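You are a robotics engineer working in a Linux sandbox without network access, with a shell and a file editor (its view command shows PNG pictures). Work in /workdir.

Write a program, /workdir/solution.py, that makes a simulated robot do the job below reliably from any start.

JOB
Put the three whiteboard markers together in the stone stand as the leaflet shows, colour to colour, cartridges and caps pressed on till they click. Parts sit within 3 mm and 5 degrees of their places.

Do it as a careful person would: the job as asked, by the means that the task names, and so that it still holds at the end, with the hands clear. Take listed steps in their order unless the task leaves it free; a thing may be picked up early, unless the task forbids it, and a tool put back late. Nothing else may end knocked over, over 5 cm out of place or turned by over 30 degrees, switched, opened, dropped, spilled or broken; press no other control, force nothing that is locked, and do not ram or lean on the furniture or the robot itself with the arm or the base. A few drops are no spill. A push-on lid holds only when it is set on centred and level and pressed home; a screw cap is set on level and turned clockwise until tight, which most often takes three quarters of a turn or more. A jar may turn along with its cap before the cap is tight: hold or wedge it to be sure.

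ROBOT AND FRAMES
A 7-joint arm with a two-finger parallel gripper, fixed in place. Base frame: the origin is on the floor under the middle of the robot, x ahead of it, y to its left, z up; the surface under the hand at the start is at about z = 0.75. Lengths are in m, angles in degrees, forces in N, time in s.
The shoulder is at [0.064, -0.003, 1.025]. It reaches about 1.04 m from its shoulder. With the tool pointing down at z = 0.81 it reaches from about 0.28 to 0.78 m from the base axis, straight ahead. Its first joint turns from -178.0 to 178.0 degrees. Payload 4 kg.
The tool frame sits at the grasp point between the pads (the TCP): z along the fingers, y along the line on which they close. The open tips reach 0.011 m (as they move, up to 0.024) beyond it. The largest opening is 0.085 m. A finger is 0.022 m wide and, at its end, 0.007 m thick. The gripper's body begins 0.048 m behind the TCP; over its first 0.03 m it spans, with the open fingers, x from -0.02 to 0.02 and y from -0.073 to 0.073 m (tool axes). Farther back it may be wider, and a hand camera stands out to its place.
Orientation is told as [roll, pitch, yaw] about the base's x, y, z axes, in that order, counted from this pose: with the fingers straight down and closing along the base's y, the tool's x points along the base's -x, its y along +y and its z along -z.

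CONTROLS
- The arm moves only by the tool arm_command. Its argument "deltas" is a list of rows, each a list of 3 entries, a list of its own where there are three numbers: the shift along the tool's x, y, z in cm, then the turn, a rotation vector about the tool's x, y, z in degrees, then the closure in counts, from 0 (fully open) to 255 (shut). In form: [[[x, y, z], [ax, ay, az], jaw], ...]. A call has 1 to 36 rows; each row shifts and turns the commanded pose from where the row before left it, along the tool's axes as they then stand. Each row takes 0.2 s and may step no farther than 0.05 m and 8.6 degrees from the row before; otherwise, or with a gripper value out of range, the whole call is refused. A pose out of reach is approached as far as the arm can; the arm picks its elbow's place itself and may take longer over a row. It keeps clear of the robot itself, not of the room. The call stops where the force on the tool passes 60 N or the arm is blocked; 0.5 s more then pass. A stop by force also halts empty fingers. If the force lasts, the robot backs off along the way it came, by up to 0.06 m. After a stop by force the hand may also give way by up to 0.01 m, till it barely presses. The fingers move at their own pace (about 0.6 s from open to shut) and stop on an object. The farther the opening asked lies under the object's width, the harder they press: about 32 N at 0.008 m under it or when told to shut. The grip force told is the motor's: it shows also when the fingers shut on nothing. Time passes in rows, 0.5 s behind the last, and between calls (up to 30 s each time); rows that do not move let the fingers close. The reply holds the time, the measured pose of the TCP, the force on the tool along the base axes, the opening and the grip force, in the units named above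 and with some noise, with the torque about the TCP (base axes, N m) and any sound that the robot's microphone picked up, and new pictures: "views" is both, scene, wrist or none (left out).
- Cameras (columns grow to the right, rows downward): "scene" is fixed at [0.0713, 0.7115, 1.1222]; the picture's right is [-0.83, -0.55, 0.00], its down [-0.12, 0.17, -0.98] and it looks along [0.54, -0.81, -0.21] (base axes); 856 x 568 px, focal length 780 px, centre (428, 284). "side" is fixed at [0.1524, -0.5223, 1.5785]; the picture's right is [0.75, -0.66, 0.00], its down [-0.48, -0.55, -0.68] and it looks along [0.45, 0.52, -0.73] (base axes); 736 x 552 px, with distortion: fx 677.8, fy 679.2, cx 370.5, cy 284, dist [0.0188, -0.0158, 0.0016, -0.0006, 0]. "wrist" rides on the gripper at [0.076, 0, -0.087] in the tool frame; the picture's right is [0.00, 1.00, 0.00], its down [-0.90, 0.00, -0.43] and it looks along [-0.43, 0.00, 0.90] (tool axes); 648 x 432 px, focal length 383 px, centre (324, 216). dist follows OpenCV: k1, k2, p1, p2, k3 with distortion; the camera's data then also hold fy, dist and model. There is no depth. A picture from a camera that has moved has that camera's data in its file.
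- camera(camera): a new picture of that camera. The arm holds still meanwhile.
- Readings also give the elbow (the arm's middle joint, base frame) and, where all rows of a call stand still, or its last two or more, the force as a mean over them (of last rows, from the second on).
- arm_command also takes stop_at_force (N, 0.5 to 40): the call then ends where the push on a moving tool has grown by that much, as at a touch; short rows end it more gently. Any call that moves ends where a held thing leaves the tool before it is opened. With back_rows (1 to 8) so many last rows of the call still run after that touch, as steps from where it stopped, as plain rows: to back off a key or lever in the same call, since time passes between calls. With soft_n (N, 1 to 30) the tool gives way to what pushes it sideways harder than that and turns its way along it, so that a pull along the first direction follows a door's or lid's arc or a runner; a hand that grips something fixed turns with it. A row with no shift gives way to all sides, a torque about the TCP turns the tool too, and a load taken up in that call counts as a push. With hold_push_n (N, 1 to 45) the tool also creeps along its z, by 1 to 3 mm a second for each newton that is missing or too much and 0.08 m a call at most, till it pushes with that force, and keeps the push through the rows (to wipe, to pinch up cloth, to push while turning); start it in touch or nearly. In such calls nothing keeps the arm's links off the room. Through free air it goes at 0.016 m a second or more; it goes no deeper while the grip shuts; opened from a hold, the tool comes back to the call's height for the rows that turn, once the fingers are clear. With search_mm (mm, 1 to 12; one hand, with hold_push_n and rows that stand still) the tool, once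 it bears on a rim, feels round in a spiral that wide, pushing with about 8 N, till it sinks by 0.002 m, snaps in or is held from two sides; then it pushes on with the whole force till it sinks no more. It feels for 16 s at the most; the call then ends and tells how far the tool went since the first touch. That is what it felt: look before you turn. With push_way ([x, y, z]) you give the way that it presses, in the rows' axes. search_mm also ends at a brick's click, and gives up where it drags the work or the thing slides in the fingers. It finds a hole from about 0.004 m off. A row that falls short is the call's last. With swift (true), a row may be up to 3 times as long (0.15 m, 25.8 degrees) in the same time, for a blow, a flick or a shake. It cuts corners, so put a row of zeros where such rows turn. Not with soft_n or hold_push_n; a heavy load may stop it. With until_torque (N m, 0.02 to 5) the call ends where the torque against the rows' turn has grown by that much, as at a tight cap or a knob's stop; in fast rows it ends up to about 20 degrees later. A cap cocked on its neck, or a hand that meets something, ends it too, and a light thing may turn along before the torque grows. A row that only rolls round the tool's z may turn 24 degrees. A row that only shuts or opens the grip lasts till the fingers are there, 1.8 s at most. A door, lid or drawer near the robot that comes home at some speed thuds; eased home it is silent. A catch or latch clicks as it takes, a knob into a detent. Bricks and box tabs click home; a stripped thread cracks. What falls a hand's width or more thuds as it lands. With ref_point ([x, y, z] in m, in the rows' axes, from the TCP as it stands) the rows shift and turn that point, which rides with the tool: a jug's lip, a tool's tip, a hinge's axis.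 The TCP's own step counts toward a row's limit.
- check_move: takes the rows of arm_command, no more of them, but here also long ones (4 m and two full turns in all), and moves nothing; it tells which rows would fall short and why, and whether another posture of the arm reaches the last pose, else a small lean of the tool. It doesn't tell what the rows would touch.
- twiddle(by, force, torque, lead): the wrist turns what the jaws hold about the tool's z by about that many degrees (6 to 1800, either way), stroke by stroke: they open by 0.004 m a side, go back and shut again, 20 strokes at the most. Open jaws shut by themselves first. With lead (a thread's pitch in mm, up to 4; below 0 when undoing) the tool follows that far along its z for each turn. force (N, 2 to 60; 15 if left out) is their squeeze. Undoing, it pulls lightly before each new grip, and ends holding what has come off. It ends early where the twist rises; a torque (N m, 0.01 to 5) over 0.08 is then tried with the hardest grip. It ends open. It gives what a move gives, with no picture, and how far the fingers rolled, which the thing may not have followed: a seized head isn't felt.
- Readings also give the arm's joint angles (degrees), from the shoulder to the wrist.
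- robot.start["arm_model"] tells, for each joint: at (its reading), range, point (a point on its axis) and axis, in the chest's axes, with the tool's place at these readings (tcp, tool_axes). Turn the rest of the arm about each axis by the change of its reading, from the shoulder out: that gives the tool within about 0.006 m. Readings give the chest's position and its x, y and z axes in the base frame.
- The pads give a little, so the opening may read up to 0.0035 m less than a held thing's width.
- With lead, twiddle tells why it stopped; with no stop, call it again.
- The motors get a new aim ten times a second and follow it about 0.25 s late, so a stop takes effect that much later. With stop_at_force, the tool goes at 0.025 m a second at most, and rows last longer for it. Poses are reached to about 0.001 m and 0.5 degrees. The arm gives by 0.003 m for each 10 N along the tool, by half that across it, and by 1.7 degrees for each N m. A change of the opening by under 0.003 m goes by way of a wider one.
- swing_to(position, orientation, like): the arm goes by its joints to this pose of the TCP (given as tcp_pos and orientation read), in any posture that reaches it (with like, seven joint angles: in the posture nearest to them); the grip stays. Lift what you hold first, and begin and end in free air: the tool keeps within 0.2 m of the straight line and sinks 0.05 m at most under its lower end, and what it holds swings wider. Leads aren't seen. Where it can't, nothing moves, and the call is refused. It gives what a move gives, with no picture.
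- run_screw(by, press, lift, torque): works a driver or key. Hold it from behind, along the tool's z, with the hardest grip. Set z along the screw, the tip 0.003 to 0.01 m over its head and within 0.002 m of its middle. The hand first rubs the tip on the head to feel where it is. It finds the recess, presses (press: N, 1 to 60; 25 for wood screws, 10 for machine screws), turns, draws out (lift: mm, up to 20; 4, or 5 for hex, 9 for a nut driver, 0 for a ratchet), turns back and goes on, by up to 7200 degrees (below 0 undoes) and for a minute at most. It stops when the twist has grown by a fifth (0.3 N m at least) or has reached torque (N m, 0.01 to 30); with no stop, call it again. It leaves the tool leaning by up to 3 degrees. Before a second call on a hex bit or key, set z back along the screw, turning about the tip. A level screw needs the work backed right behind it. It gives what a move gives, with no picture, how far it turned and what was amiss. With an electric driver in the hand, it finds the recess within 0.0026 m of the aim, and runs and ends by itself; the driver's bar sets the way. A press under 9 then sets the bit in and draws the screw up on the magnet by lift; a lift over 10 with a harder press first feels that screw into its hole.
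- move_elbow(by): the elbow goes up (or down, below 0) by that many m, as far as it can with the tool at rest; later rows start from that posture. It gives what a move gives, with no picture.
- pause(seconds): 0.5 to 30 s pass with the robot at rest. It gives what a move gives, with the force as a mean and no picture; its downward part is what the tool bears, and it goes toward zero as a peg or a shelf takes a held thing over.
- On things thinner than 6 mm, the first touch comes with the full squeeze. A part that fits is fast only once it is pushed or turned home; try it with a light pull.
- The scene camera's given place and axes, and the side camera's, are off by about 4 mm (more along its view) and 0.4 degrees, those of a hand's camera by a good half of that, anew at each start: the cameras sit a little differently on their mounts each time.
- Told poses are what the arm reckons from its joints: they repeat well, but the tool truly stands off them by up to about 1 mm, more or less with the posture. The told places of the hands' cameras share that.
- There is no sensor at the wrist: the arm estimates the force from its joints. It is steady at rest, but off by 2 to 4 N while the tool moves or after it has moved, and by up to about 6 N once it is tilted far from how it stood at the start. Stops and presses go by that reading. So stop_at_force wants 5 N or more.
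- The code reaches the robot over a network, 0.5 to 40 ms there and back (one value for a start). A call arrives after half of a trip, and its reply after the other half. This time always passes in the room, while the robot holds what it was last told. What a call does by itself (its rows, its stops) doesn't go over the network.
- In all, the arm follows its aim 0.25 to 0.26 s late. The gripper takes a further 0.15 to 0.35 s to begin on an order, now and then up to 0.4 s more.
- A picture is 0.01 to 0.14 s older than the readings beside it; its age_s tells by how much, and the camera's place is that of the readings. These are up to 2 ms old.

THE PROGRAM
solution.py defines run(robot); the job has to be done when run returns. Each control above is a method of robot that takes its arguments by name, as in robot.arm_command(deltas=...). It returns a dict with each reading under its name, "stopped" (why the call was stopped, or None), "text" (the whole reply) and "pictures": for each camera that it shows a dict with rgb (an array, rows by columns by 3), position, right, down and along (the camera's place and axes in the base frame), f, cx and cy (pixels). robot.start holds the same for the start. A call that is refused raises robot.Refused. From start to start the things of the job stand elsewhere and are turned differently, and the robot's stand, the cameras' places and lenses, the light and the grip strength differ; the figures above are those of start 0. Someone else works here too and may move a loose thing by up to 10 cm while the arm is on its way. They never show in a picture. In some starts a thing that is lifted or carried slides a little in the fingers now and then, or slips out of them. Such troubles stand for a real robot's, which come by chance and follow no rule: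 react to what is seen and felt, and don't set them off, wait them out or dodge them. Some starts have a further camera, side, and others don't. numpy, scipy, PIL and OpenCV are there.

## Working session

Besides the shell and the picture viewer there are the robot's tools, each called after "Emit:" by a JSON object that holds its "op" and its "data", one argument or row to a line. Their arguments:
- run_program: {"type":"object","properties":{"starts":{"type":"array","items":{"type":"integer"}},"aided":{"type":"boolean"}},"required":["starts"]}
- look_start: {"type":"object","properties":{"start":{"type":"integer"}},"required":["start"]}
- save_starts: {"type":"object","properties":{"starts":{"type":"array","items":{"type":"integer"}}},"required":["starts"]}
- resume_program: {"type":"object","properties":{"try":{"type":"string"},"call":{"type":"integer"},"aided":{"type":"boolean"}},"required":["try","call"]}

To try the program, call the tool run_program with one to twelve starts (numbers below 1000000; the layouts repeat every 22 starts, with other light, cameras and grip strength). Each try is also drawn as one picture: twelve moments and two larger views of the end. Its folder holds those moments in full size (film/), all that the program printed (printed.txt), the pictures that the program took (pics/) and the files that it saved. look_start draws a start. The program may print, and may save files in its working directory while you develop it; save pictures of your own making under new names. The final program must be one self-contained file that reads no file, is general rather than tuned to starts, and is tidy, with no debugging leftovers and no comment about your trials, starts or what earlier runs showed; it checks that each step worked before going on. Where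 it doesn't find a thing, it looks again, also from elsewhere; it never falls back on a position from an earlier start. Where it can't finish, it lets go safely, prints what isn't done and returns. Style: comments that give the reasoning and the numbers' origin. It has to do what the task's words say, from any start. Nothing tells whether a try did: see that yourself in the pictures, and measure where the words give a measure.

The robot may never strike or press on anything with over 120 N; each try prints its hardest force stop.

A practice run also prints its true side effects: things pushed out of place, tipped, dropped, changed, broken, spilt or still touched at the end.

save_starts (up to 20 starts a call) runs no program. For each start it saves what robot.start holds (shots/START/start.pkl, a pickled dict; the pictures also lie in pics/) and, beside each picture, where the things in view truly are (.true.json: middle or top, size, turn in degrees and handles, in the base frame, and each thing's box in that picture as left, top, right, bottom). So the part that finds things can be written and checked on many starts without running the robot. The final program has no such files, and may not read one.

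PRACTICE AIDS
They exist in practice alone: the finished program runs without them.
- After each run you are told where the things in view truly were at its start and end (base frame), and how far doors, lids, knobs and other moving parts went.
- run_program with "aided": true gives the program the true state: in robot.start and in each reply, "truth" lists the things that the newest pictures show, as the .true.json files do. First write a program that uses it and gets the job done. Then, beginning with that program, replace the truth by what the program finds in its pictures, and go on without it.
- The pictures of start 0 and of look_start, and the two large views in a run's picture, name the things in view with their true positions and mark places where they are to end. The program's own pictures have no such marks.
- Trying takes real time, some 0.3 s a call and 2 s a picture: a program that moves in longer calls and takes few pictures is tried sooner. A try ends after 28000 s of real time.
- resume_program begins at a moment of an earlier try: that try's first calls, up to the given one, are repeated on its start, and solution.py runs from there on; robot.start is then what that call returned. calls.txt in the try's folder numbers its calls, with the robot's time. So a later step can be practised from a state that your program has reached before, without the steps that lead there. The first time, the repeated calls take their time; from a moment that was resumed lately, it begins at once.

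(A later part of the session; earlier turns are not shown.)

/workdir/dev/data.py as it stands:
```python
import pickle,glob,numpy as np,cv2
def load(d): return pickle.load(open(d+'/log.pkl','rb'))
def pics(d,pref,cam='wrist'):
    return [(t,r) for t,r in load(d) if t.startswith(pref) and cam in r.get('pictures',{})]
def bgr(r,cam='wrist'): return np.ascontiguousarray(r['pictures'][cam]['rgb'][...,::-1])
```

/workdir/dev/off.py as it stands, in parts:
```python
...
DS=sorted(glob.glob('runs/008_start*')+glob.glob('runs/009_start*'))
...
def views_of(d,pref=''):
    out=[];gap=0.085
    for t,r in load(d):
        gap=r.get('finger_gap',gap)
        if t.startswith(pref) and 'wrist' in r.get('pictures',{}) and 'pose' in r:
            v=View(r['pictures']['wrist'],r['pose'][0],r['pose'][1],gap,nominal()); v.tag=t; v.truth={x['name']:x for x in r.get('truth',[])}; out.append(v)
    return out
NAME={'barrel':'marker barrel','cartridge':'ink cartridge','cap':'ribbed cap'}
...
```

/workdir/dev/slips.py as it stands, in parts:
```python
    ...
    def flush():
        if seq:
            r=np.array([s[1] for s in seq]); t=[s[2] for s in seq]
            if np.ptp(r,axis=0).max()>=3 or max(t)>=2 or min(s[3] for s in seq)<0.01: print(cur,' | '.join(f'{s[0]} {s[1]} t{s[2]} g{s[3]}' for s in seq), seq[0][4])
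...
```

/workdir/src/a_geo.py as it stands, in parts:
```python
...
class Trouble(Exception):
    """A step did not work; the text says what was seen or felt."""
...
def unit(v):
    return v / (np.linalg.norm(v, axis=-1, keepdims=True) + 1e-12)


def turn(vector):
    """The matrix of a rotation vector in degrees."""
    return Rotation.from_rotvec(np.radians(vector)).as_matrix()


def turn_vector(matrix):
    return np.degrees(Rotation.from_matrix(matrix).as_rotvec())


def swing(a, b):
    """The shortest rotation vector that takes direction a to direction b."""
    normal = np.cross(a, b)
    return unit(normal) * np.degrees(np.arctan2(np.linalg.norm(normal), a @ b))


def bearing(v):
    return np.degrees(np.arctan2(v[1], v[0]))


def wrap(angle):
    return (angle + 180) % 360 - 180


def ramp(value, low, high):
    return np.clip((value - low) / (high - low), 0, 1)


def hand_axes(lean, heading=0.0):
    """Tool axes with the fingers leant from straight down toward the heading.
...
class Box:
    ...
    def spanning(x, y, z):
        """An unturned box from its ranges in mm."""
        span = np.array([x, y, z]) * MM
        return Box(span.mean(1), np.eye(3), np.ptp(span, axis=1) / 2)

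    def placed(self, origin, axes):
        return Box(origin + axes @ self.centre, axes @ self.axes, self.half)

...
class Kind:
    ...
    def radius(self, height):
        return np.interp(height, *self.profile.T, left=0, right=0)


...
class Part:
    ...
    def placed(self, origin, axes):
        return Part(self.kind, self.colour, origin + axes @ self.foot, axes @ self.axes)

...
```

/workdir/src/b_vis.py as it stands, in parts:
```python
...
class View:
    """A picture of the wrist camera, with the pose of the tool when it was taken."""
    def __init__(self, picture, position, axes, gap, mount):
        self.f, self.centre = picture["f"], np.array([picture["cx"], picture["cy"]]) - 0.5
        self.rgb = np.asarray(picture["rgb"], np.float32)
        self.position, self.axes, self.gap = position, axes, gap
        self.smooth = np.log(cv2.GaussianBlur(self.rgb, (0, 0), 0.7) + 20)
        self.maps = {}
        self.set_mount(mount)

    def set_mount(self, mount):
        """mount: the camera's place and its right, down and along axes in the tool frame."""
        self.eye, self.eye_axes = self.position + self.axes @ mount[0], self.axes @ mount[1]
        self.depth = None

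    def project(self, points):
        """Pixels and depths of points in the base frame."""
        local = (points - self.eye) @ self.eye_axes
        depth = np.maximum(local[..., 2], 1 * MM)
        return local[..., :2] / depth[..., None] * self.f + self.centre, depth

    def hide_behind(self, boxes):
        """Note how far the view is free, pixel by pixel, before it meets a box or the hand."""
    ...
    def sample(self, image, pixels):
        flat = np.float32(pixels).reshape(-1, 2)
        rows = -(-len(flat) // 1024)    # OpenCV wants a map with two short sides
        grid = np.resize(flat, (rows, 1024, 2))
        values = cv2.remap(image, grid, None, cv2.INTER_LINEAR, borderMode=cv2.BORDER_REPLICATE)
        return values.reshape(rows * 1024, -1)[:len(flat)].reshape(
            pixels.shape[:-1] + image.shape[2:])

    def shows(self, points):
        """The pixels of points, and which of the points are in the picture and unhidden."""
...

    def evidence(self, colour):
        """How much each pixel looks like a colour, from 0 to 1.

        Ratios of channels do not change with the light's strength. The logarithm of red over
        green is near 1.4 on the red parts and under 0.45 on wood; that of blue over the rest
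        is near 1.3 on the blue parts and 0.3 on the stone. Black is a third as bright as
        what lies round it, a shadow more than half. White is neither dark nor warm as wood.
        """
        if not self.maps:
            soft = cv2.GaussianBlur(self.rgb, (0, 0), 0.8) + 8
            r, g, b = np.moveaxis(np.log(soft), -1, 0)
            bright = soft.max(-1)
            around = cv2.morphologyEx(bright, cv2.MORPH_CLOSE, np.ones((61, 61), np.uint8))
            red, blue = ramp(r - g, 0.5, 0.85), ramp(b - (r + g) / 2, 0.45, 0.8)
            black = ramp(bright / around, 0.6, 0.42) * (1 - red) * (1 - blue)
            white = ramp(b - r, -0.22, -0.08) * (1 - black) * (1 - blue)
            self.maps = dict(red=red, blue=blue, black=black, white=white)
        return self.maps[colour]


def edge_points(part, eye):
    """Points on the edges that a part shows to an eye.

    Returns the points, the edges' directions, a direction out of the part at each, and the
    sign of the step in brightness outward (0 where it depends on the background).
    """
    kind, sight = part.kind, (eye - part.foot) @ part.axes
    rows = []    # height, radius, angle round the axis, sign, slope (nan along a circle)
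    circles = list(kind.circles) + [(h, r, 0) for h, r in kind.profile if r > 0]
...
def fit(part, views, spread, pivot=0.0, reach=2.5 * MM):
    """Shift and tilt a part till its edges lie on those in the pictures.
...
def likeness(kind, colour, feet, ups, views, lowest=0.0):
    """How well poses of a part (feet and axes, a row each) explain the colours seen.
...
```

View /workdir/pics/a.png

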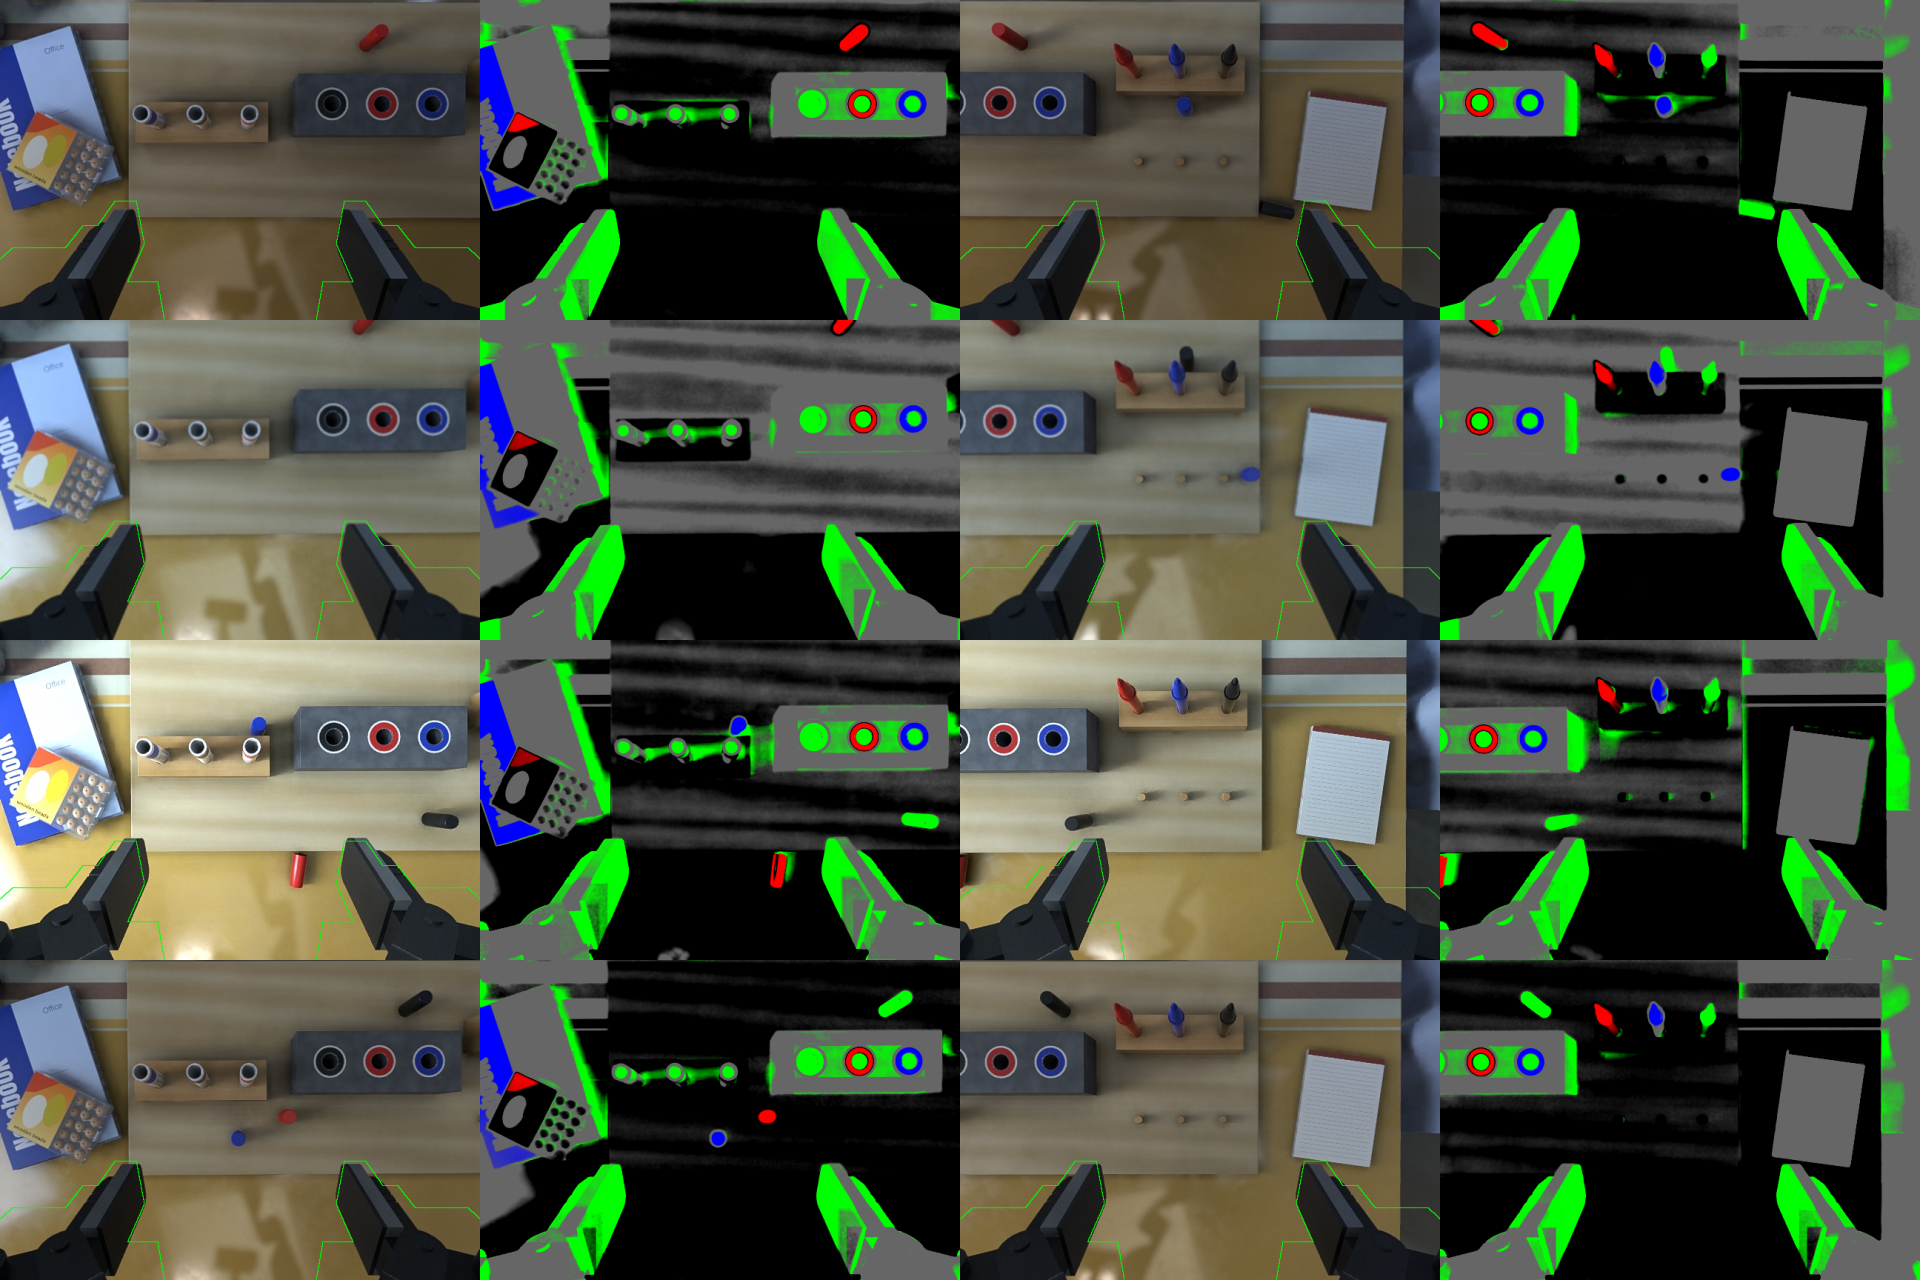

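```bash
cd /workdir && cat > dev/v1.py <<'E'
exec(open('dev/off.py').read())
for d in DS:
    vs=views_of(d,'find')+views_of(d,'survey'); T={}
    for v in vs: T.update(v.truth)
    S=np.array(T['stone marker stand']['centre'])
    def col(P):
        c=[]
        for v in vs:
            px,s=v.shows(np.array(P)); c+=list(v.sample(v.rgb,px)[s])
        c=np.array(c)+8; L=np.log(c)
        return np.median(np.c_[c.max(1)-8,L[:,0]-L[:,1],L[:,2]-L[:,1]],0) if len(c) else np.zeros(3)
    st=col([[S[0]+dx,S[1]+dy,.801] for dx in(-.028,.028) for dy in np.arange(-.09,.09,.02)])
    def rel(c): return np.r_[c[0]/st[0],c[1:]-st[1:]]
    bo=col([[S[0]+dx,S[1]+dy,.759] for dx in(-.1,-.12,.1) for dy in np.arange(-.2,.2,.02)])
    sh=col([[S[0]+dx,S[1]+dy,.759] for dx in(-.01,0,-.02) for dy in (.112,.117,.122)])
    def part(n,h0,h1,r):
        if n not in T: return np.zeros(3)
        t=T[n]; c=[]
        for v in vs:
            P=np.array([[t['centre'][0],t['centre'][1],t['foot_top_z'][0]+h] for h in np.linspace(h0,h1,6)]); e=unit((v.eye-P[0])*[1,1,0]); P=P+r*e
            if np.linalg.norm((v.eye-P[0])[:2])<0.07: continue
            px,s=v.shows(P); c+=list(v.sample(v.rgb,px)[s])
        if not c: return np.zeros(3)
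        c=np.array(c)+8; L=np.log(c)
        return np.median(np.c_[c.max(1)-8,L[:,0]-L[:,1],L[:,2]-L[:,1]],0)
    print(d[-3:],st,'bo',rel(bo),'sh',rel(sh),'kcap',rel(part('black ribbed cap',.005,.04,.008)),'kcar',rel(part('black ink cartridge',.035,.1,.006)),'wh',rel(part('red marker barrel',.035,.065,.0086)),'rb',rel(part('red marker barrel',.074,.084,.0086)),'bb',rel(part('blue marker barrel',.074,.084,.0086)))
E
python3 dev/v1.py | sed 's/  */ /g'
```

```text
rt1 [71.66 -0.08 0.11] bo [ 1.68 0.13 -0.26] sh [ 0.76 0.11 -0.24] kcap [ 0.28 0.09 -0.1 ] kcar [ 0.31 0.15 -0.22] wh [ 1.04 0.1 -0.12] rb [ 1.05 0.98 -0.3 ] bb [0.91 0.05 0.47]
rt2 [113.59 -0.12 0.11] bo [ 1.61 0.13 -0.26] sh [ 0.56 0.14 -0.26] kcap [ 0.43 0.09 -0.16] kcar [ 0.32 0.18 -0.22] wh [ 1.14 0.15 -0.2 ] rb [ 1.11 0.91 -0.3 ] bb [0.9 0.1 0.18]
rt3 [61.56 -0.07 0.13] bo [ 1.55 0.15 -0.27] sh [ 0.83 0.11 -0.24] kcap [ 0.46 -0.02 0.02] kcar [ 0.35 0.13 -0.17] wh [ 1.22 0.12 -0.09] rb [ 1.08 1.02 -0.27] bb [1.14 0.02 0.55]
rt6 [72.94 -0.05 0.06] bo [ 1.72 0.14 -0.26] sh [ 1. 0.11 -0.24] kcap [ 0.27 0.16 -0.25] kcar [ 0.34 0.18 -0.24] wh [ 1.22 0.12 -0.09] rb [ 1.16 1.01 -0.28] bb [1.14 0.07 0.33]
rt7 [73.35 -0.12 0.12] bo [ 1.55 0.14 -0.27] sh [ 0.78 0.11 -0.25] kcap [ 0.41 0.03 -0.05] kcar [ 0.34 0.17 -0.21] wh [ 1.17 0.08 -0.07] rb [ 0.97 1.08 -0.26] bb [1.07 0.03 0.41]
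rt8 [81.02 -0.11 0.14] bo [ 1.62 0.13 -0.27] sh [ 0.54 0.13 -0.25] kcap [ 0.37 0.09 -0.14] kcar [ 0.37 0.14 -0.16] wh [ 1.11 0.09 -0.11] rb [ 0.91 1.06 -0.29] bb [0.92 0.07 0.34]
t26 [79.93 -0.04 0.08] bo [ 1.79 0.13 -0.26] sh [ 0.89 0.12 -0.25] kcap [ 0.38 0.1 -0.11] kcar [ 0.36 0.2 -0.23] wh [ 1.29 0.12 -0.18] rb [ 1.21 0.86 -0.3 ] bb [1.01 0.09 0.42]
t27 [66.13 -0.08 0.07] bo [ 1.68 0.13 -0.26] sh [ 1.02 0.12 -0.23] kcap [ 0.33 0.08 -0.19] kcar [ 0.36 0.21 -0.32] wh [ 1.3 0.11 -0.12] rb [ 1.14 0.86 -0.26] bb [1.04 0.09 0.5 ]
t31 [82.2 -0.08 0.12] bo [ 1.68 0.12 -0.26] sh [ 0.56 0.12 -0.26] kcap [ 0.3 0.1 -0.14] kcar [ 0.34 0.2 -0.23] wh [ 0.97 0.12 -0.17] rb [ 1.05 0.95 -0.3 ] bb [0.94 0.08 0.37]
t32 [58.89 -0.09 0.1 ] bo [ 1.69 0.13 -0.26] sh [ 0.79 0.11 -0.25] kcap [ 0.33 0.08 -0.16] kcar [ 0.32 0.19 -0.24] wh [ 1.21 0.09 -0.09] rb [ 1.04 0.93 -0.31] bb [0.95 0.06 0.4 ]
t33 [67.5 -0.07 0.1 ] bo [ 1.72 0.13 -0.25] sh [ 0.77 0.12 -0.23] kcap [ 0.28 0.09 -0.14] kcar [ 0.36 0.17 -0.22] wh [ 1.24 0.09 -0.09] rb [ 1.04 0.92 -0.28] bb [0.94 0.04 0.43]
t34 [123.87 -0.11 0.15] bo [ 1.47 0.14 -0.26] sh [ 0.61 0.12 -0.27] kcap [ 0.44 0.09 -0.14] kcar [ 0.37 0.2 -0.24] wh [ 0.91 0.14 -0.14] rb [ 0.97 0.99 -0.24] bb [0.93 0.08 0.33]
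t36 [85.48 -0.14 0.16] bo [ 1.5 0.13 -0.25] sh [ 0.67 0.12 -0.23] kcap [ 0.25 0.08 -0.14] kcar [ 0.33 0.18 -0.21] wh [ 1.13 0.12 -0.11] rb [ 1.03 0.54 -0.15] bb [0.99 0.07 0.36]
t38 [74.3 -0.09 0.05] bo [ 1.75 0.13 -0.25] sh [ 0.89 0.09 -0.23] kcap [ 0.39 0.1 -0.18] kcar [ 0.38 0.17 -0.19] wh [ 1.3 0.06 -0.08] rb [ 1.09 1.12 -0.3 ] bb [0.91 0.1 0.42]
```

```bash
cd /workdir && python3 - <<'E'
s=open('src/b_vis.py').read()
a=s.index('    def evidence(self, colour):'); b=s.index('def edge_points')
s=s[:a]+'''    def evidence(self, colour):
        """How much each pixel looks like a colour, from 0 to 1.

        Ratios of channels, taken against those of the grey stone, change neither with the
        light's strength nor with its tint. The logarithm of red over green is above 0.85 on
        the red parts and under 0.4 on wood; that of blue over the rest is above 0.35 on the
        blue parts and near 0 on all that is grey. A black part is at most 0.3 times as bright
        as what lies round it, a deep shadow 0.35 times. White is less warm than the wood.
        """
        if not self.maps:
            soft = cv2.GaussianBlur(self.rgb, (0, 0), 0.8)
            r, g, b = np.moveaxis(np.log(soft + 8) - np.float32(self.grey), -1, 0)
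            bright = soft.max(-1) + 1
            around = cv2.morphologyEx(bright, cv2.MORPH_OPEN, np.ones((9, 9)))
            around = cv2.morphologyEx(around, cv2.MORPH_CLOSE, np.ones((75, 75)))
            red, blue = ramp(r - g, 0.5, 0.8), ramp(b - (r + g) / 2, 0.15, 0.4)
            black = ramp(bright / around, 0.48, 0.3) * (1 - red) * (1 - blue)
            white = ramp(b - r, -0.38, -0.25) * (1 - black) * (1 - blue)
            # Closing fills the streaks that lamps leave on the glossy parts.
            self.maps = {name: cv2.morphologyEx(image, cv2.MORPH_CLOSE, np.ones((4, 4)))
                         for name, image in zip(COLOURS + ("white",), (black, red, blue, white))}
        return self.maps[colour]


'''+s[b:]
s=s.replace("np.ones((4, 4))","np.ones((5, 5))")
s=s.replace("        self.maps = {}\n        self.set_mount(mount)","        self.grey, self.maps = np.zeros(3), {}\n        self.set_mount(mount)")
open('src/b_vis.py','w').write(s)
E
cat > src/c_find.py <<'E'


# ---------------------------------------------------------------- finding things

PITCH = 60 * MM            # from hole to hole of the stand
STAND_HEIGHT = 51 * MM     # its top over the table: 42 mm of stone on a board of 9 mm


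def grid(centre, half, step):
    """A level grid of points round a centre."""
    x, y = (np.arange(-h, h + step / 2, step) for h in half)
    return centre + x[:, None, None] * X + y[None, :, None] * Y


def find_rings(view, level):
    """The middles of three white rings in a row on a level plane, left to right, or None."""
    points = grid(np.r_[view.eye[:2] + 0.05 * view.eye_axes[:2, 2], level], (0.3, 0.36), MM)
    pixels, seen = view.shows(points)
    plan = view.sample(view.smooth, pixels).min(-1)
    x, y = np.mgrid[-25:26, -25:26]
    sectors = []
    for sector in range(8):
        # The white line against the colour inside it and against the stone outside it.
        wedge = np.abs(wrap(np.degrees(np.arctan2(y, x)) - 45 * sector)) < 23
        inner, line, outer = (
            cv2.filter2D(plan, -1, np.float32(band / band.sum()))
            for band in (wedge & (np.abs(np.hypot(x, y) - r) < 1.2) for r in (14.5, 18.5, 22.5)))
        sectors.append(line - np.maximum(inner, outer))
    # A marker in the hole hides up to three of the eight sectors.
    ring = maximum_filter(np.sort(sectors, 0)[3] * seen, 3)
    best, found = 0.08, None
    for angle in np.radians(np.arange(-88, 90, 2)):
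        step = np.rint(PITCH / MM * np.array([-np.sin(angle), np.cos(angle)])).astype(int)
        row = np.minimum(ring, np.minimum(np.roll(ring, step, (0, 1)),
                                          np.roll(ring, -step, (0, 1))))
        if row.max() > best:
            best, middle = row.max(), points[np.unravel_index(row.argmax(), row.shape)]
            found = [middle + k * np.r_[step, 0] * MM for k in (1, 0, -1)]
    return found


def fit_ring(centre, views, reach=2.5 * MM):
    ring, share = fit(Part(RING, "white", centre, np.eye(3)), views,
                      (10, 10, 0.01, 0.01, 0.01), reach=reach)
    return ring.foot, share


def calibrate(views, rings, mount):
    """Where the camera truly sits on the hand, and the rings, from several views of them.

    The views must differ by rolls of the hand: only a roll tells a camera that sits off its
    place from a stand that does. The mount told is good to about 3 mm and 0.3 degrees.
    """
    sightings = []
    for view in views:
        for k, ring in enumerate(rings):
            centre, share = fit_ring(ring, [view], 5 * MM)
            if share > 0.6:
                sightings.append((view, k, view.project(centre)[0]))
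    if len(sightings) < 2 * len(views):
        raise Trouble("the stand's rings do not show well enough to measure them")

    def unpack(x):
        along = turn(x[9] * Z) @ unit(rings[0] - rings[2])
        return ((mount[0] + x[:3] * MM, mount[1] @ turn(x[3:6])),
                [rings[1] + x[6:9] * MM + k * PITCH * along for k in (1, 0, -1)])

    def misses(x):
        new_mount, new_rings = unpack(x)
        for view in views:
            view.set_mount(new_mount)
        seen = [view.project(new_rings[k])[0] - pixel for view, k, pixel in sightings]
        return np.r_[np.ravel(seen) / 0.4, x[:3] / 3, x[3:6] / 0.3]

    result = least_squares(misses, np.zeros(10), loss="soft_l1").x
    if np.median(np.abs(misses(result)[:-6])) > 2:
        raise Trouble("the stand's rings do not agree from view to view")
    return unpack(result)


def mean_evidence(colour, points, views):
    total, count = 0.0, 0.5
    for view in views:
        pixels, seen = view.shows(points)
        total, count = total + view.sample(view.evidence(colour), pixels) * seen, count + seen
    return total / count


def axes_along(up):
    """Axes for a part that points this way, with the second one level."""
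    level = unit(np.cross(Z, up)) if abs(up[2]) < 0.95 else unit(np.cross(up, X))
    return np.stack([np.cross(level, up), level, up], 1)


def candidates(kind, colour, views, ground, lying):
    """The poses of a standing or lying part that best explain the views, with their likeness.

    ground is a grid of points on the surfaces that the part may rest on.
    """
    # Seeds are the spots where the views agree on the colour at the height it would have.
    mark = np.mean(kind.coloured[-1]) if kind is not CARTRIDGE else 70 * MM
    spots = ground + (kind.radius(mark) if lying else mark) * Z
    level = np.float32(mean_evidence(colour, spots, views))
    merit = (level - 0.7 * cv2.blur(level, (13, 13))).ravel()
    order = np.argsort(-merit)[:250]
    seeds = spots.reshape(-1, 3)[order[merit[order] > 0.1]]
    if not len(seeds):
        return []
    headings = np.radians(np.arange(0, 180 if kind is CAP else 360, 15))
    ways = [np.array([np.cos(a), np.sin(a), 0]) for a in headings] if lying else [Z]
    spots, ups = np.repeat(seeds, len(ways), 0), np.tile(ways, (len(seeds), 1))
    lowest = 0.0 if lying or kind is CAP else 30 * MM

    def rate(spots, ups):
        return likeness(kind, colour, spots - mark * ups, ups, views, lowest)

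    scores, found = rate(spots, ups), []
    moves = np.vstack([np.zeros(3), np.eye(3), -np.eye(3)])
    while len(found) < 4 and scores.max() > 0.15:
        spot, up = spots[scores.argmax()], ups[scores.argmax()]
        scores[np.linalg.norm(spots - spot, axis=1) < 15 * MM] = 0
        for size in (4, 4, 3, 3, 2, 2, 2, 1, 1, 1):
            # Climb: try small shifts, and for a lying part small turns, and keep the best.
            tries = [(spot + size * MM * shift, unit(up + size * 0.03 * bend))
                     for shift in moves for bend in (moves if lying else moves[:1])]
            rated = rate(*map(np.array, zip(*tries)))
            spot, up = tries[rated.argmax()]
        found.append((rated.max(), Part(kind, colour, spot - mark * up, axes_along(up))))
    return found
E
cat > dev/v2.py <<'E'
exec(open('dev/off.py').read())
for d in DS:
    vs=views_of(d,'find')+views_of(d,'survey'); T={}
    for v in vs: T.update(v.truth)
    S=np.array(T['stone marker stand']['centre'])
    t=time.time(); rings=find_rings(vs[0],0.801); t1=time.time()-t
    fr=[fit_ring(r,vs) for r in rings]
    print(d[-3:],'%.1fs'%t1,[(np.round((c-[S[0],S[1]+k*.06,.801])*1000,1)[:2].tolist(),round(s,2)) for (c,s),k in zip(fr,(1,0,-1))])
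    P=np.array([[S[0]+dx,S[1]+dy,.801] for dx in(-.028,.028) for dy in np.arange(-.09,.09,.02)])
    grey=np.median(np.log(vs[0].sample(vs[0].rgb,vs[0].project(P)[0])+8),0)
    o=S*[1,1,0]+0.75*Z
    B=[Box.spanning(*s).placed(o,np.eye(3)) for s in [((-37,37),(-100,100),(0,51)),((-45,5),(132,298),(0,37)),((17,63),(-295,-135),(0,37))]]
    for v in vs: v.grey=grey; v.hide_behind(B)
    G=grid(o+[-0.06,-0.05,0],(0.22,0.44),0.004); G[...,2]+=0.009*((abs(G[...,0]-S[0])<.145)&(abs(G[...,1]-S[1])<.32))
    for kind in KINDS:
        line=''
        for col in COLOURS:
            tr=T.get(col+' '+NAME[kind.name]); t=time.time()
            c=sorted(candidates(kind,col,vs,G,False)+(candidates(kind,col,vs,G,True) if kind is CAP else []),key=lambda x:-x[0])
            if not c or not tr: line+=' | %s none'%col; continue
            p=c[0][1]; err=(p.at(kind.length/2)-tr['centre'])*1000
            oth=[s for s,q in c if np.linalg.norm(q.at(kind.length/2)-tr['centre'])>0.03 or abs(q.tilt-p.tilt)>30]
            line+=' | %s %.2f/%.2f %s t%d/%d'%(col,c[0][0],max(oth+[0]),np.round(err).astype(int),p.tilt,tr['tilt'])
            if np.linalg.norm(err)<10: B.append(p.box())
        print('   ',kind.name[:3],line,'%.1fs'%(time.time()-t))
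        for v in vs: v.hide_behind(B)
E
python3 dev/v2.py | sed 's/  */ /g'
```

```text
rt1 0.9s [([1.4, 0.3], np.float64(0.93)), ([1.3, 0.3], np.float64(0.85)), ([1.2, 0.6], np.float64(0.83))]
 bar | black 0.70/0.60 [ 3 3 -6] t0/0 | red 0.62/0.62 [ 5 -138 8] t0/0 | blue 0.65/0.65 [ 61 -484 8] t0/0 0.1s
 car | black 0.73/0.37 [ 1 1 -1] t0/0 | red 0.83/0.58 [1 1 1] t0/0 | blue 0.79/0.47 [1 1 1] t0/0 0.1s
 cap | black 0.84/0.67 [2 0 1] t0/0 | red 0.90/0.66 [1 1 1] t0/0 | blue 0.86/0.61 [1 1 3] t0/0 0.2s
rt2 0.9s [([2.2, -2.5], np.float64(0.78)), ([2.3, -2.5], np.float64(0.76)), ([2.5, -2.3], np.float64(0.83))]
 bar | black 0.58/0.58 [ 92 131 -9] t0/0 | red 0.63/0.63 [ 7 -139 10] t0/0 | blue 0.63/0.63 [ 63 -486 9] t0/0 0.1s
 car | black 0.59/0.49 [ 4 -3 -2] t0/0 | red 0.79/0.34 [ 2 -2 1] t0/0 | blue 0.73/0.45 [ 3 -2 1] t0/0 0.1s
 cap | black 0.80/0.62 [ 3 -5 1] t0/0 | red 0.85/0.64 [ 3 -4 -6] t93/91 | blue 0.80/0.48 [ 4 -1 11] t0/0 0.2s
rt3 0.9s [([-2.8, 0.3], np.float64(0.86)), ([-2.8, 0.3], np.float64(0.93)), ([-2.9, 0.3], np.float64(0.95))]
 bar | black 0.66/0.64 [-1 -1 1] t0/0 | red 0.58/0.58 [ -4 -139 9] t0/0 | blue 0.63/0.63 [ 57 -484 11] t0/0 0.1s
 car | black 0.72/0.43 [-4 0 5] t0/0 | red 0.84/0.47 [-3 0 1] t0/0 | blue 0.77/0.50 [-4 1 3] t0/0 0.1s
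 cap | black 0.84/0.78 [-3 1 -6] t82/91 | red 0.89/0.45 [-2 1 3] t0/0 | blue 0.85/0.70 [-3 1 4] t0/0 0.2s
rt6 0.9s [([-0.8, 3.3], np.float64(0.98)), ([-0.6, 3.3], np.float64(0.9)), ([-0.5, 3.3], np.float64(0.99))]
 bar | black 0.74/0.54 [-2 3 1] t0/0 | red 0.57/0.57 [ -2 -138 7] t0/0 | blue 0.69/0.69 [ 60 -481 11] t0/0 0.1s
 car | black 0.73/0.42 [1 2 1] t0/0 | red 0.81/0.64 [0 3 3] t0/0 | blue 0.73/0.49 [0 3 5] t0/0 0.1s
 cap | black 0.84/0.74 [2 3 6] t0/0 | red 0.85/0.81 [-1 2 1] t0/0 | blue 0.85/0.72 [-1 2 2] t0/0 0.2s
rt7 0.9s [([1.2, 0.7], np.float64(0.75)), ([1.3, 0.6], np.float64(0.7)), ([1.3, 0.3], np.float64(0.75))]
 bar | black 0.72/0.62 [1 0 2] t0/0 | red 0.70/0.55 [ 2 2 -2] t0/0 | blue 0.66/0.65 [ 1 -1 3] t0/0 0.1s
 car | black 0.71/0.47 [1 0 1] t0/0 | red 0.83/0.46 [1 0 4] t0/0 | blue 0.78/0.56 [1 0 5] t0/0 0.1s
 cap | black 0.85/0.67 [0 0 3] t0/0 | red 0.90/0.73 [2 0 3] t84/91 | blue 0.90/0.66 [1 2 7] t0/0 0.2s
rt8 0.9s [([-0.4, 0.1], np.float64(0.6)), ([-0.5, 0.6], np.float64(0.55)), ([-0.6, 1.2], np.float64(0.56))]
 bar | black 0.64/0.64 [ 12 -245 10] t0/0 | red 0.61/0.61 [ 3 -138 8] t0/0 | blue 0.63/0.63 [ 61 -484 4] t0/0 0.1s
 car | black 0.71/0.32 [ 0 0 -6] t0/0 | red 0.85/0.56 [ 0 1 -3] t0/0 | blue 0.80/0.44 [ 0 1 -3] t0/0 0.1s
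 cap | black 0.82/0.68 [ 1 -1 -3] t0/0 | red 0.86/0.73 [0 2 1] t0/0 | blue 0.87/0.85 [ 0 2 -1] t78/78 0.3s
t26 0.9s [([1.2, -0.7], np.float64(0.69)), ([1.5, -1.3], np.float64(0.57)), ([1.8, -1.9], np.float64(0.59))]
 bar | black 0.62/0.62 [ 4 66 5] t0/0 | red 0.60/0.60 [ 16 -136 8] t0/0 | blue 0.66/0.66 [ 60 -484 13] t0/0 0.1s
 car | black 0.60/0.50 [1 0 4] t0/0 | red 0.84/0.44 [0 1 5] t0/0 | blue 0.71/0.64 [1 0 7] t0/0 0.1s
 cap | black 0.83/0.67 [ 2 -3 3] t0/0 | red 0.79/0.57 [ 0 -2 3] t0/0 | blue 0.73/0.72 [-3 -4 -1] t0/0 0.1s
t27 0.9s [([0.7, -1.6], np.float64(0.73)), ([0.6, -1.7], np.float64(0.68)), ([0.6, -2.0], np.float64(0.7))]
 bar | black 0.62/0.58 [ 2 -1 1] t0/0 | red 0.59/0.59 [ 15 -136 7] t0/0 | blue 0.68/0.68 [ 60 -486 14] t0/0 0.1s
 car | black 0.58/0.49 [ 0 -2 5] t0/0 | red 0.83/0.51 [ 0 -1 6] t0/0 | blue 0.75/0.55 [ 0 -2 5] t0/0 0.1s
 cap | black 0.89/0.65 [ 0 -1 5] t0/0 | red 0.81/0.67 [ 1 -4 1] t0/0 | blue 0.78/0.63 [ 0 -2 8] t0/0 0.2s
t31 0.8s [([2.8, 0.2], np.float64(0.7)), ([2.7, 0.3], np.float64(0.67)), ([2.9, 0.3], np.float64(0.67))]
 bar | black 0.62/0.62 [ 93 135 -9] t0/0 | red 0.57/0.57 [ 9 -140 7] t0/0 | blue 0.63/0.63 [ 62 -483 11] t0/0 0.1s
 car | black 0.71/0.56 [ 4 0 -1] t0/0 | red 0.86/0.47 [2 2 3] t0/0 | blue 0.81/0.51 [3 1 2] t0/0 0.1s
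 cap | black 0.79/0.78 [ 2 7 -13] t70/0 | red 0.83/0.67 [3 0 5] t0/0 | blue 0.86/0.72 [4 1 5] t0/0 0.1s
t32 0.8s [([0.5, -1.0], np.float64(0.55)), ([0.5, -1.6], np.float64(0.48)), ([0.5, -2.5], np.float64(0.48))]
 bar | black 0.65/0.61 [ 2 4 -4] t0/0 | red 0.56/0.55 [ 1 -2 4] t0/0 | blue 0.65/0.65 [ 60 -486 15] t0/0 0.1s
 car | black 0.66/0.55 [ 0 -2 2] t0/0 | red 0.81/0.27 [ 0 -1 6] t0/0 | blue 0.77/0.46 [ 0 -2 7] t0/0 0.1s
 cap | black 0.81/0.65 [ 0 -7 -2] t0/0 | red 0.82/0.53 [ 3 -2 -2] t91/91 | blue 0.89/0.61 [0 1 9] t0/0 0.2s
t33 1.0s [([-1.5, 0.6], np.float64(0.62)), ([-1.2, 0.5], np.float64(0.68)), ([-1.0, 0.9], np.float64(0.69))]
 bar | black 0.62/0.62 [ 88 135 -7] t0/0 | red 0.58/0.58 [ -1 -136 8] t0/0 | blue 0.63/0.63 [ 59 -483 9] t0/0 0.1s
 car | black 0.72/0.37 [ 0 2 -1] t0/0 | red 0.83/0.56 [-1 2 1] t0/0 | blue 0.76/0.59 [0 2 1] t0/0 0.1s
 cap | black 0.90/0.60 [0 1 0] t0/0 | red 0.77/0.67 [-2 1 16] t0/0 | blue 0.77/0.69 [-3 3 7] t0/0 0.1s
t34 0.7s [([2.5, -3.2], np.float64(0.58)), ([2.4, -3.3], np.float64(0.58)), ([2.6, -3.2], np.float64(0.6))]
 bar | black 0.61/0.56 [ 1 -7 2] t0/0 | red 0.59/0.59 [ 18 -136 9] t0/0 | blue 0.58/0.58 [-84 119 -2] t0/0 0.1s
 car | black 0.64/0.35 [ 4 -4 -3] t0/0 | red 0.83/0.56 [ 3 -2 0] t0/0 | blue 0.63/0.39 [ 4 -3 1] t0/0 0.1s
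 cap | black 0.71/0.57 [ 4 -5 -2] t0/0 | red 0.85/0.67 [ 3 -3 3] t0/0 | blue 0.74/0.71 [ 9 -5 6] t0/0 0.1s
t36 0.7s [([0.0, -0.8], np.float64(0.64)), ([-0.2, -0.7], np.float64(0.62)), ([0.0, -0.7], np.float64(0.65))]
 bar | black 0.59/0.59 [ 13 -142 17] t0/0 | red 0.62/0.62 [ 6 -139 8] t0/0 | blue 0.65/0.65 [ 60 -484 13] t0/0 0.1s
 car | black 0.58/0.39 [0 0 4] t0/0 | red 0.84/0.56 [0 0 2] t0/0 | blue 0.79/0.52 [0 0 3] t0/0 0.1s
 cap | black 0.81/0.67 [ 0 -3 0] t0/0 | red 0.80/0.68 [1 0 0] t0/0 | blue 0.80/0.69 [ 0 -3 -1] t0/0 0.1s
t38 0.8s [([-0.3, -0.0], np.float64(0.82)), ([-0.2, -0.4], np.float64(0.87)), ([-0.3, -0.6], np.float64(0.9))]
 bar | black 0.63/0.63 [ 4 63 7] t0/0 | red 0.58/0.58 [ 3 -139 10] t0/0 | blue 0.64/0.64 [ 59 -486 10] t0/0 0.1s
 car | black 0.58/0.55 [ 0 -2 1] t0/0 | red 0.75/0.44 [-1 -1 4] t0/0 | blue 0.68/0.52 [-1 -1 3] t0/0 0.1s
 cap | black 0.85/0.67 [ 1 -2 -2] t0/0 | red 0.88/0.73 [-2 0 -2] t88/91 | blue 0.85/0.45 [-2 2 12] t0/0 0.2s
```

```bash
cd /workdir && cat > src/d_arm.py <<'E'


# ---------------------------------------------------------------- the arm

SHOULDER = np.array([0.06, 0.0, 1.025])
OPEN, SHUT = 0, 255


def jaw_for(gap):
    """The closure that gives a gap: 0 counts are 85 mm, and a count is a third of a mm."""
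    return int(np.clip(round((85.3 - gap / MM) / 0.333), OPEN, SHUT))


def stretch(position, axes):
    """The wrist's distance from the shoulder. The arm manages from 0.245 to 0.72 m."""
    return np.linalg.norm(position - 0.31 * axes[:, 2] - SHOULDER)


def lean_and_roll(position, axes):
    """An orientation as a swing from straight down, and a roll much like the last joint's."""
    lean = swing(-Z, axes[:, 2])
    return lean, wrap(bearing(turn(-lean) @ axes[:, 0]) - bearing(position))


class Arm:
    """Moves to poses in the base frame, and keeps track of the pose that is commanded."""

    def __init__(self, robot):
        self.robot = robot
        self.clicked = False
        self.read(robot.start)
        self.aim, self.jaw = (self.position, self.axes), jaw_for(self.gap)
        picture = robot.start["pictures"]["wrist"]
        looks = np.stack([picture[k] for k in ("right", "down", "along")], 1)
        self.mount = (self.axes.T @ (picture["position"] - self.position),
                      Rotation.from_matrix(self.axes.T @ looks).as_matrix())

    def read(self, reply):
        self.position = np.array(reply["tcp_pos"])
        self.axes = (Rotation.from_euler("xyz", reply["orientation"], degrees=True).as_matrix()
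                     @ np.diag([-1.0, 1.0, -1.0]))
        self.gap, self.force = reply["finger_gap"], np.array(reply["wrist_force"])
        self.last_joint = reply["joint angles"][6]
        sounds = [line for line in reply.get("text", "").splitlines() if line.startswith("heard")]
        self.clicked |= any("snap" in line or "click" in line for line in sounds)
        return reply

    def rows(self, poses, step, angle):
        """Rows through the poses. The roll goes the way that keeps the last joint in range."""
        (here, axes), rows = self.aim, []
        lean, roll = lean_and_roll(here, axes)
        roll = self.last_joint + wrap(roll - self.last_joint)
        for goal, goal_axes in poses:
            goal_lean, goal_roll = lean_and_roll(goal, goal_axes)
            if abs(wrap(goal_roll - roll)) < 10 and abs(roll) < 190:
                goal_roll = roll + wrap(goal_roll - roll)
            start = here
            twist = goal_roll - roll + wrap(bearing(goal) - bearing(start))
            count = int(max(np.linalg.norm(goal - start) / step,
                            (np.linalg.norm(goal_lean - lean) + abs(twist)) / angle)) + 1
            for t in np.arange(1, count + 1) / count:
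                point = start + t * (goal - start)
                turned = (turn(lean + t * (goal_lean - lean))
                          @ hand_axes(0, roll + bearing(start) + t * twist))
                rows.append([(100 * axes.T @ (point - here)).tolist(),
                             turn_vector(axes.T @ turned).tolist(), self.jaw])
                here, axes = point, turned
            lean, roll = goal_lean, goal_roll
        return rows

    def reaches(self, poses):
        rows = self.rows(poses, 0.3, 45)[:36]
        try:
            return "short" not in self.robot.check_move(deltas=rows)["text"]
        except self.robot.Refused:
            return False

    def move(self, *poses, step=0.03, guard=None, free=True):
        """Go through the poses; guard is the rise of force, in N, that ends the move.

        Returns False where the arm was stopped on the way.
        """
        rows = self.rows(poses, step, 8)
        options = {"stop_at_force": guard} if guard else {}
        for first in range(0, len(rows), 36):
            reply = self.robot.arm_command(deltas=rows[first:first + 36], **options)
            if self.read(reply)["stopped"]:
                self.aim = self.position, self.axes
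                return False
        # In free air, what is left of the error goes into the next move. Only a part of it,
        # since the joints stick and a full correction overshoots.
        (goal, goal_axes), gain = poses[-1], 0.6 * free
        self.aim = (goal + gain * (self.position - goal),
                    turn(gain * turn_vector(self.axes @ goal_axes.T)) @ goal_axes)
        return True

    def settle(self, position, axes, within=0.4 * MM):
        for _ in range(6):
            self.move((position, axes))
            if (np.linalg.norm(self.position - position) < within
                    and np.linalg.norm(turn_vector(self.axes @ axes.T)) < 0.3):
                break

    def stay(self, rows=1, **options):
        still = [[0, 0, 0], [0, 0, 0], self.jaw]
        return self.read(self.robot.arm_command(deltas=[still] * rows, **options))

    def set_jaw(self, jaw):
        """Open or shut. The fingers may begin 0.75 s late and take 0.6 s: hence seven rows."""
        if jaw != self.jaw:
            self.jaw = jaw
            self.stay(7)

    def look(self):
        """A picture. The still row lets the arm come to rest, as pictures lag the readings."""
        picture = self.stay(views="wrist")["pictures"]["wrist"]
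        return View(picture, self.position, self.axes, self.gap, self.mount)

    def pose_for_eye(self, eye, lean, heading):
        """The pose that puts the camera at a point, drawn in where that is out of reach."""
        axes = hand_axes(lean, heading)
        position = eye - axes @ self.mount[0]
        outward = unit((position - SHOULDER) * [1, 1, 0])
        for _ in range(60):
            length = stretch(position, axes)
            position = position + 4 * MM * outward * (int(length < 0.27) - int(length > 0.705))
        return position, axes
E
cat > dev/tap.py <<'E'


# ---- development only: records every call
import pickle, sys
class Tap:
    def __init__(s,r): s.r=r; s.start=r.start; s.Refused=r.Refused; s.log=[('start',dict(r.start))]; s.tag=''; s.T={}; s.note(r.start)
    def note(s,rep):
        for t in rep.get('truth',[]) or []: s.T[t['name']]=t
    def __getattr__(s,n):
        def f(**k):
            rep=getattr(s.r,n)(**k); s.note(rep); d=dict(rep); d['call']=n
            if d.get('pictures'):
                d['pictures']={c:dict(p,rgb=cv2.imencode('.png',p['rgb'])[1]) for c,p in d['pictures'].items()}
            s.log.append((s.tag,d)); return rep
        return f
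    def save(s): pickle.dump(s.log,open('log.pkl','wb'))
E
cat > dev/e6.py <<'E'
def run(robot):
    sys.stdout=open('out.txt','w'); np.set_printoptions(precision=3,suppress=True,linewidth=170)
    tap=Tap(robot)
    try: go(tap)
    finally: tap.save(); sys.stdout.flush()
def go(tap):
    a=Arm(tap)
    def mv(*p):
        ok=a.move(*p)
        if not ok or np.linalg.norm(a.position-p[-1][0])>0.003: print(tap.tag,'STOP',tap.log[-1][1]['stopped'],p[-1][0],a.position)
    tap.tag='find'
    mv((a.position*[1,1,0]+1.1*Z,a.axes),(np.array([.55,0,1.1]),hand_axes(25)))
    v=a.look(); rings=find_rings(v,0.801); S=rings[1]; h=bearing(S)
    tap.tag='cal'
    for D,lean,roll in ((.28,25,0),(.28,25,70),(.17,25,70),(.17,25,0),(.17,25,-70),(.28,25,-70),(.19,45,0),(.17,12,0)):
        R=hand_axes(lean,h)@turn(roll*Z); mv((S-D*R[:,2],R)); a.look()
    tap.tag='survey'
    for dx,ys in ((-.21,(.27,.09,-.09,-.27,-.42)),(-.03,(-.42,-.27,-.09,.09,.27))):
        for dy in ys:
            e=S+[dx,dy,.30]; mv(a.pose_for_eye(e,25,bearing(e)/2)); a.look()
    for n in ['black marker barrel','blue marker barrel','black ribbed cap','red ribbed cap','blue ribbed cap','black ink cartridge']:
        c=np.array(tap.T[n]['centre']); tap.tag='close '+n
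        for s in (-1,1):
            h=bearing(c); e=c*[1,1,0]+turn(h*Z)@[-.05,s*.09,0]+1.04*Z
            mv(a.pose_for_eye(e,25,h)); a.look()
E
cat src/[a-d]_*.py dev/tap.py dev/e6.py > solution.py
```

```text
(no output)
```

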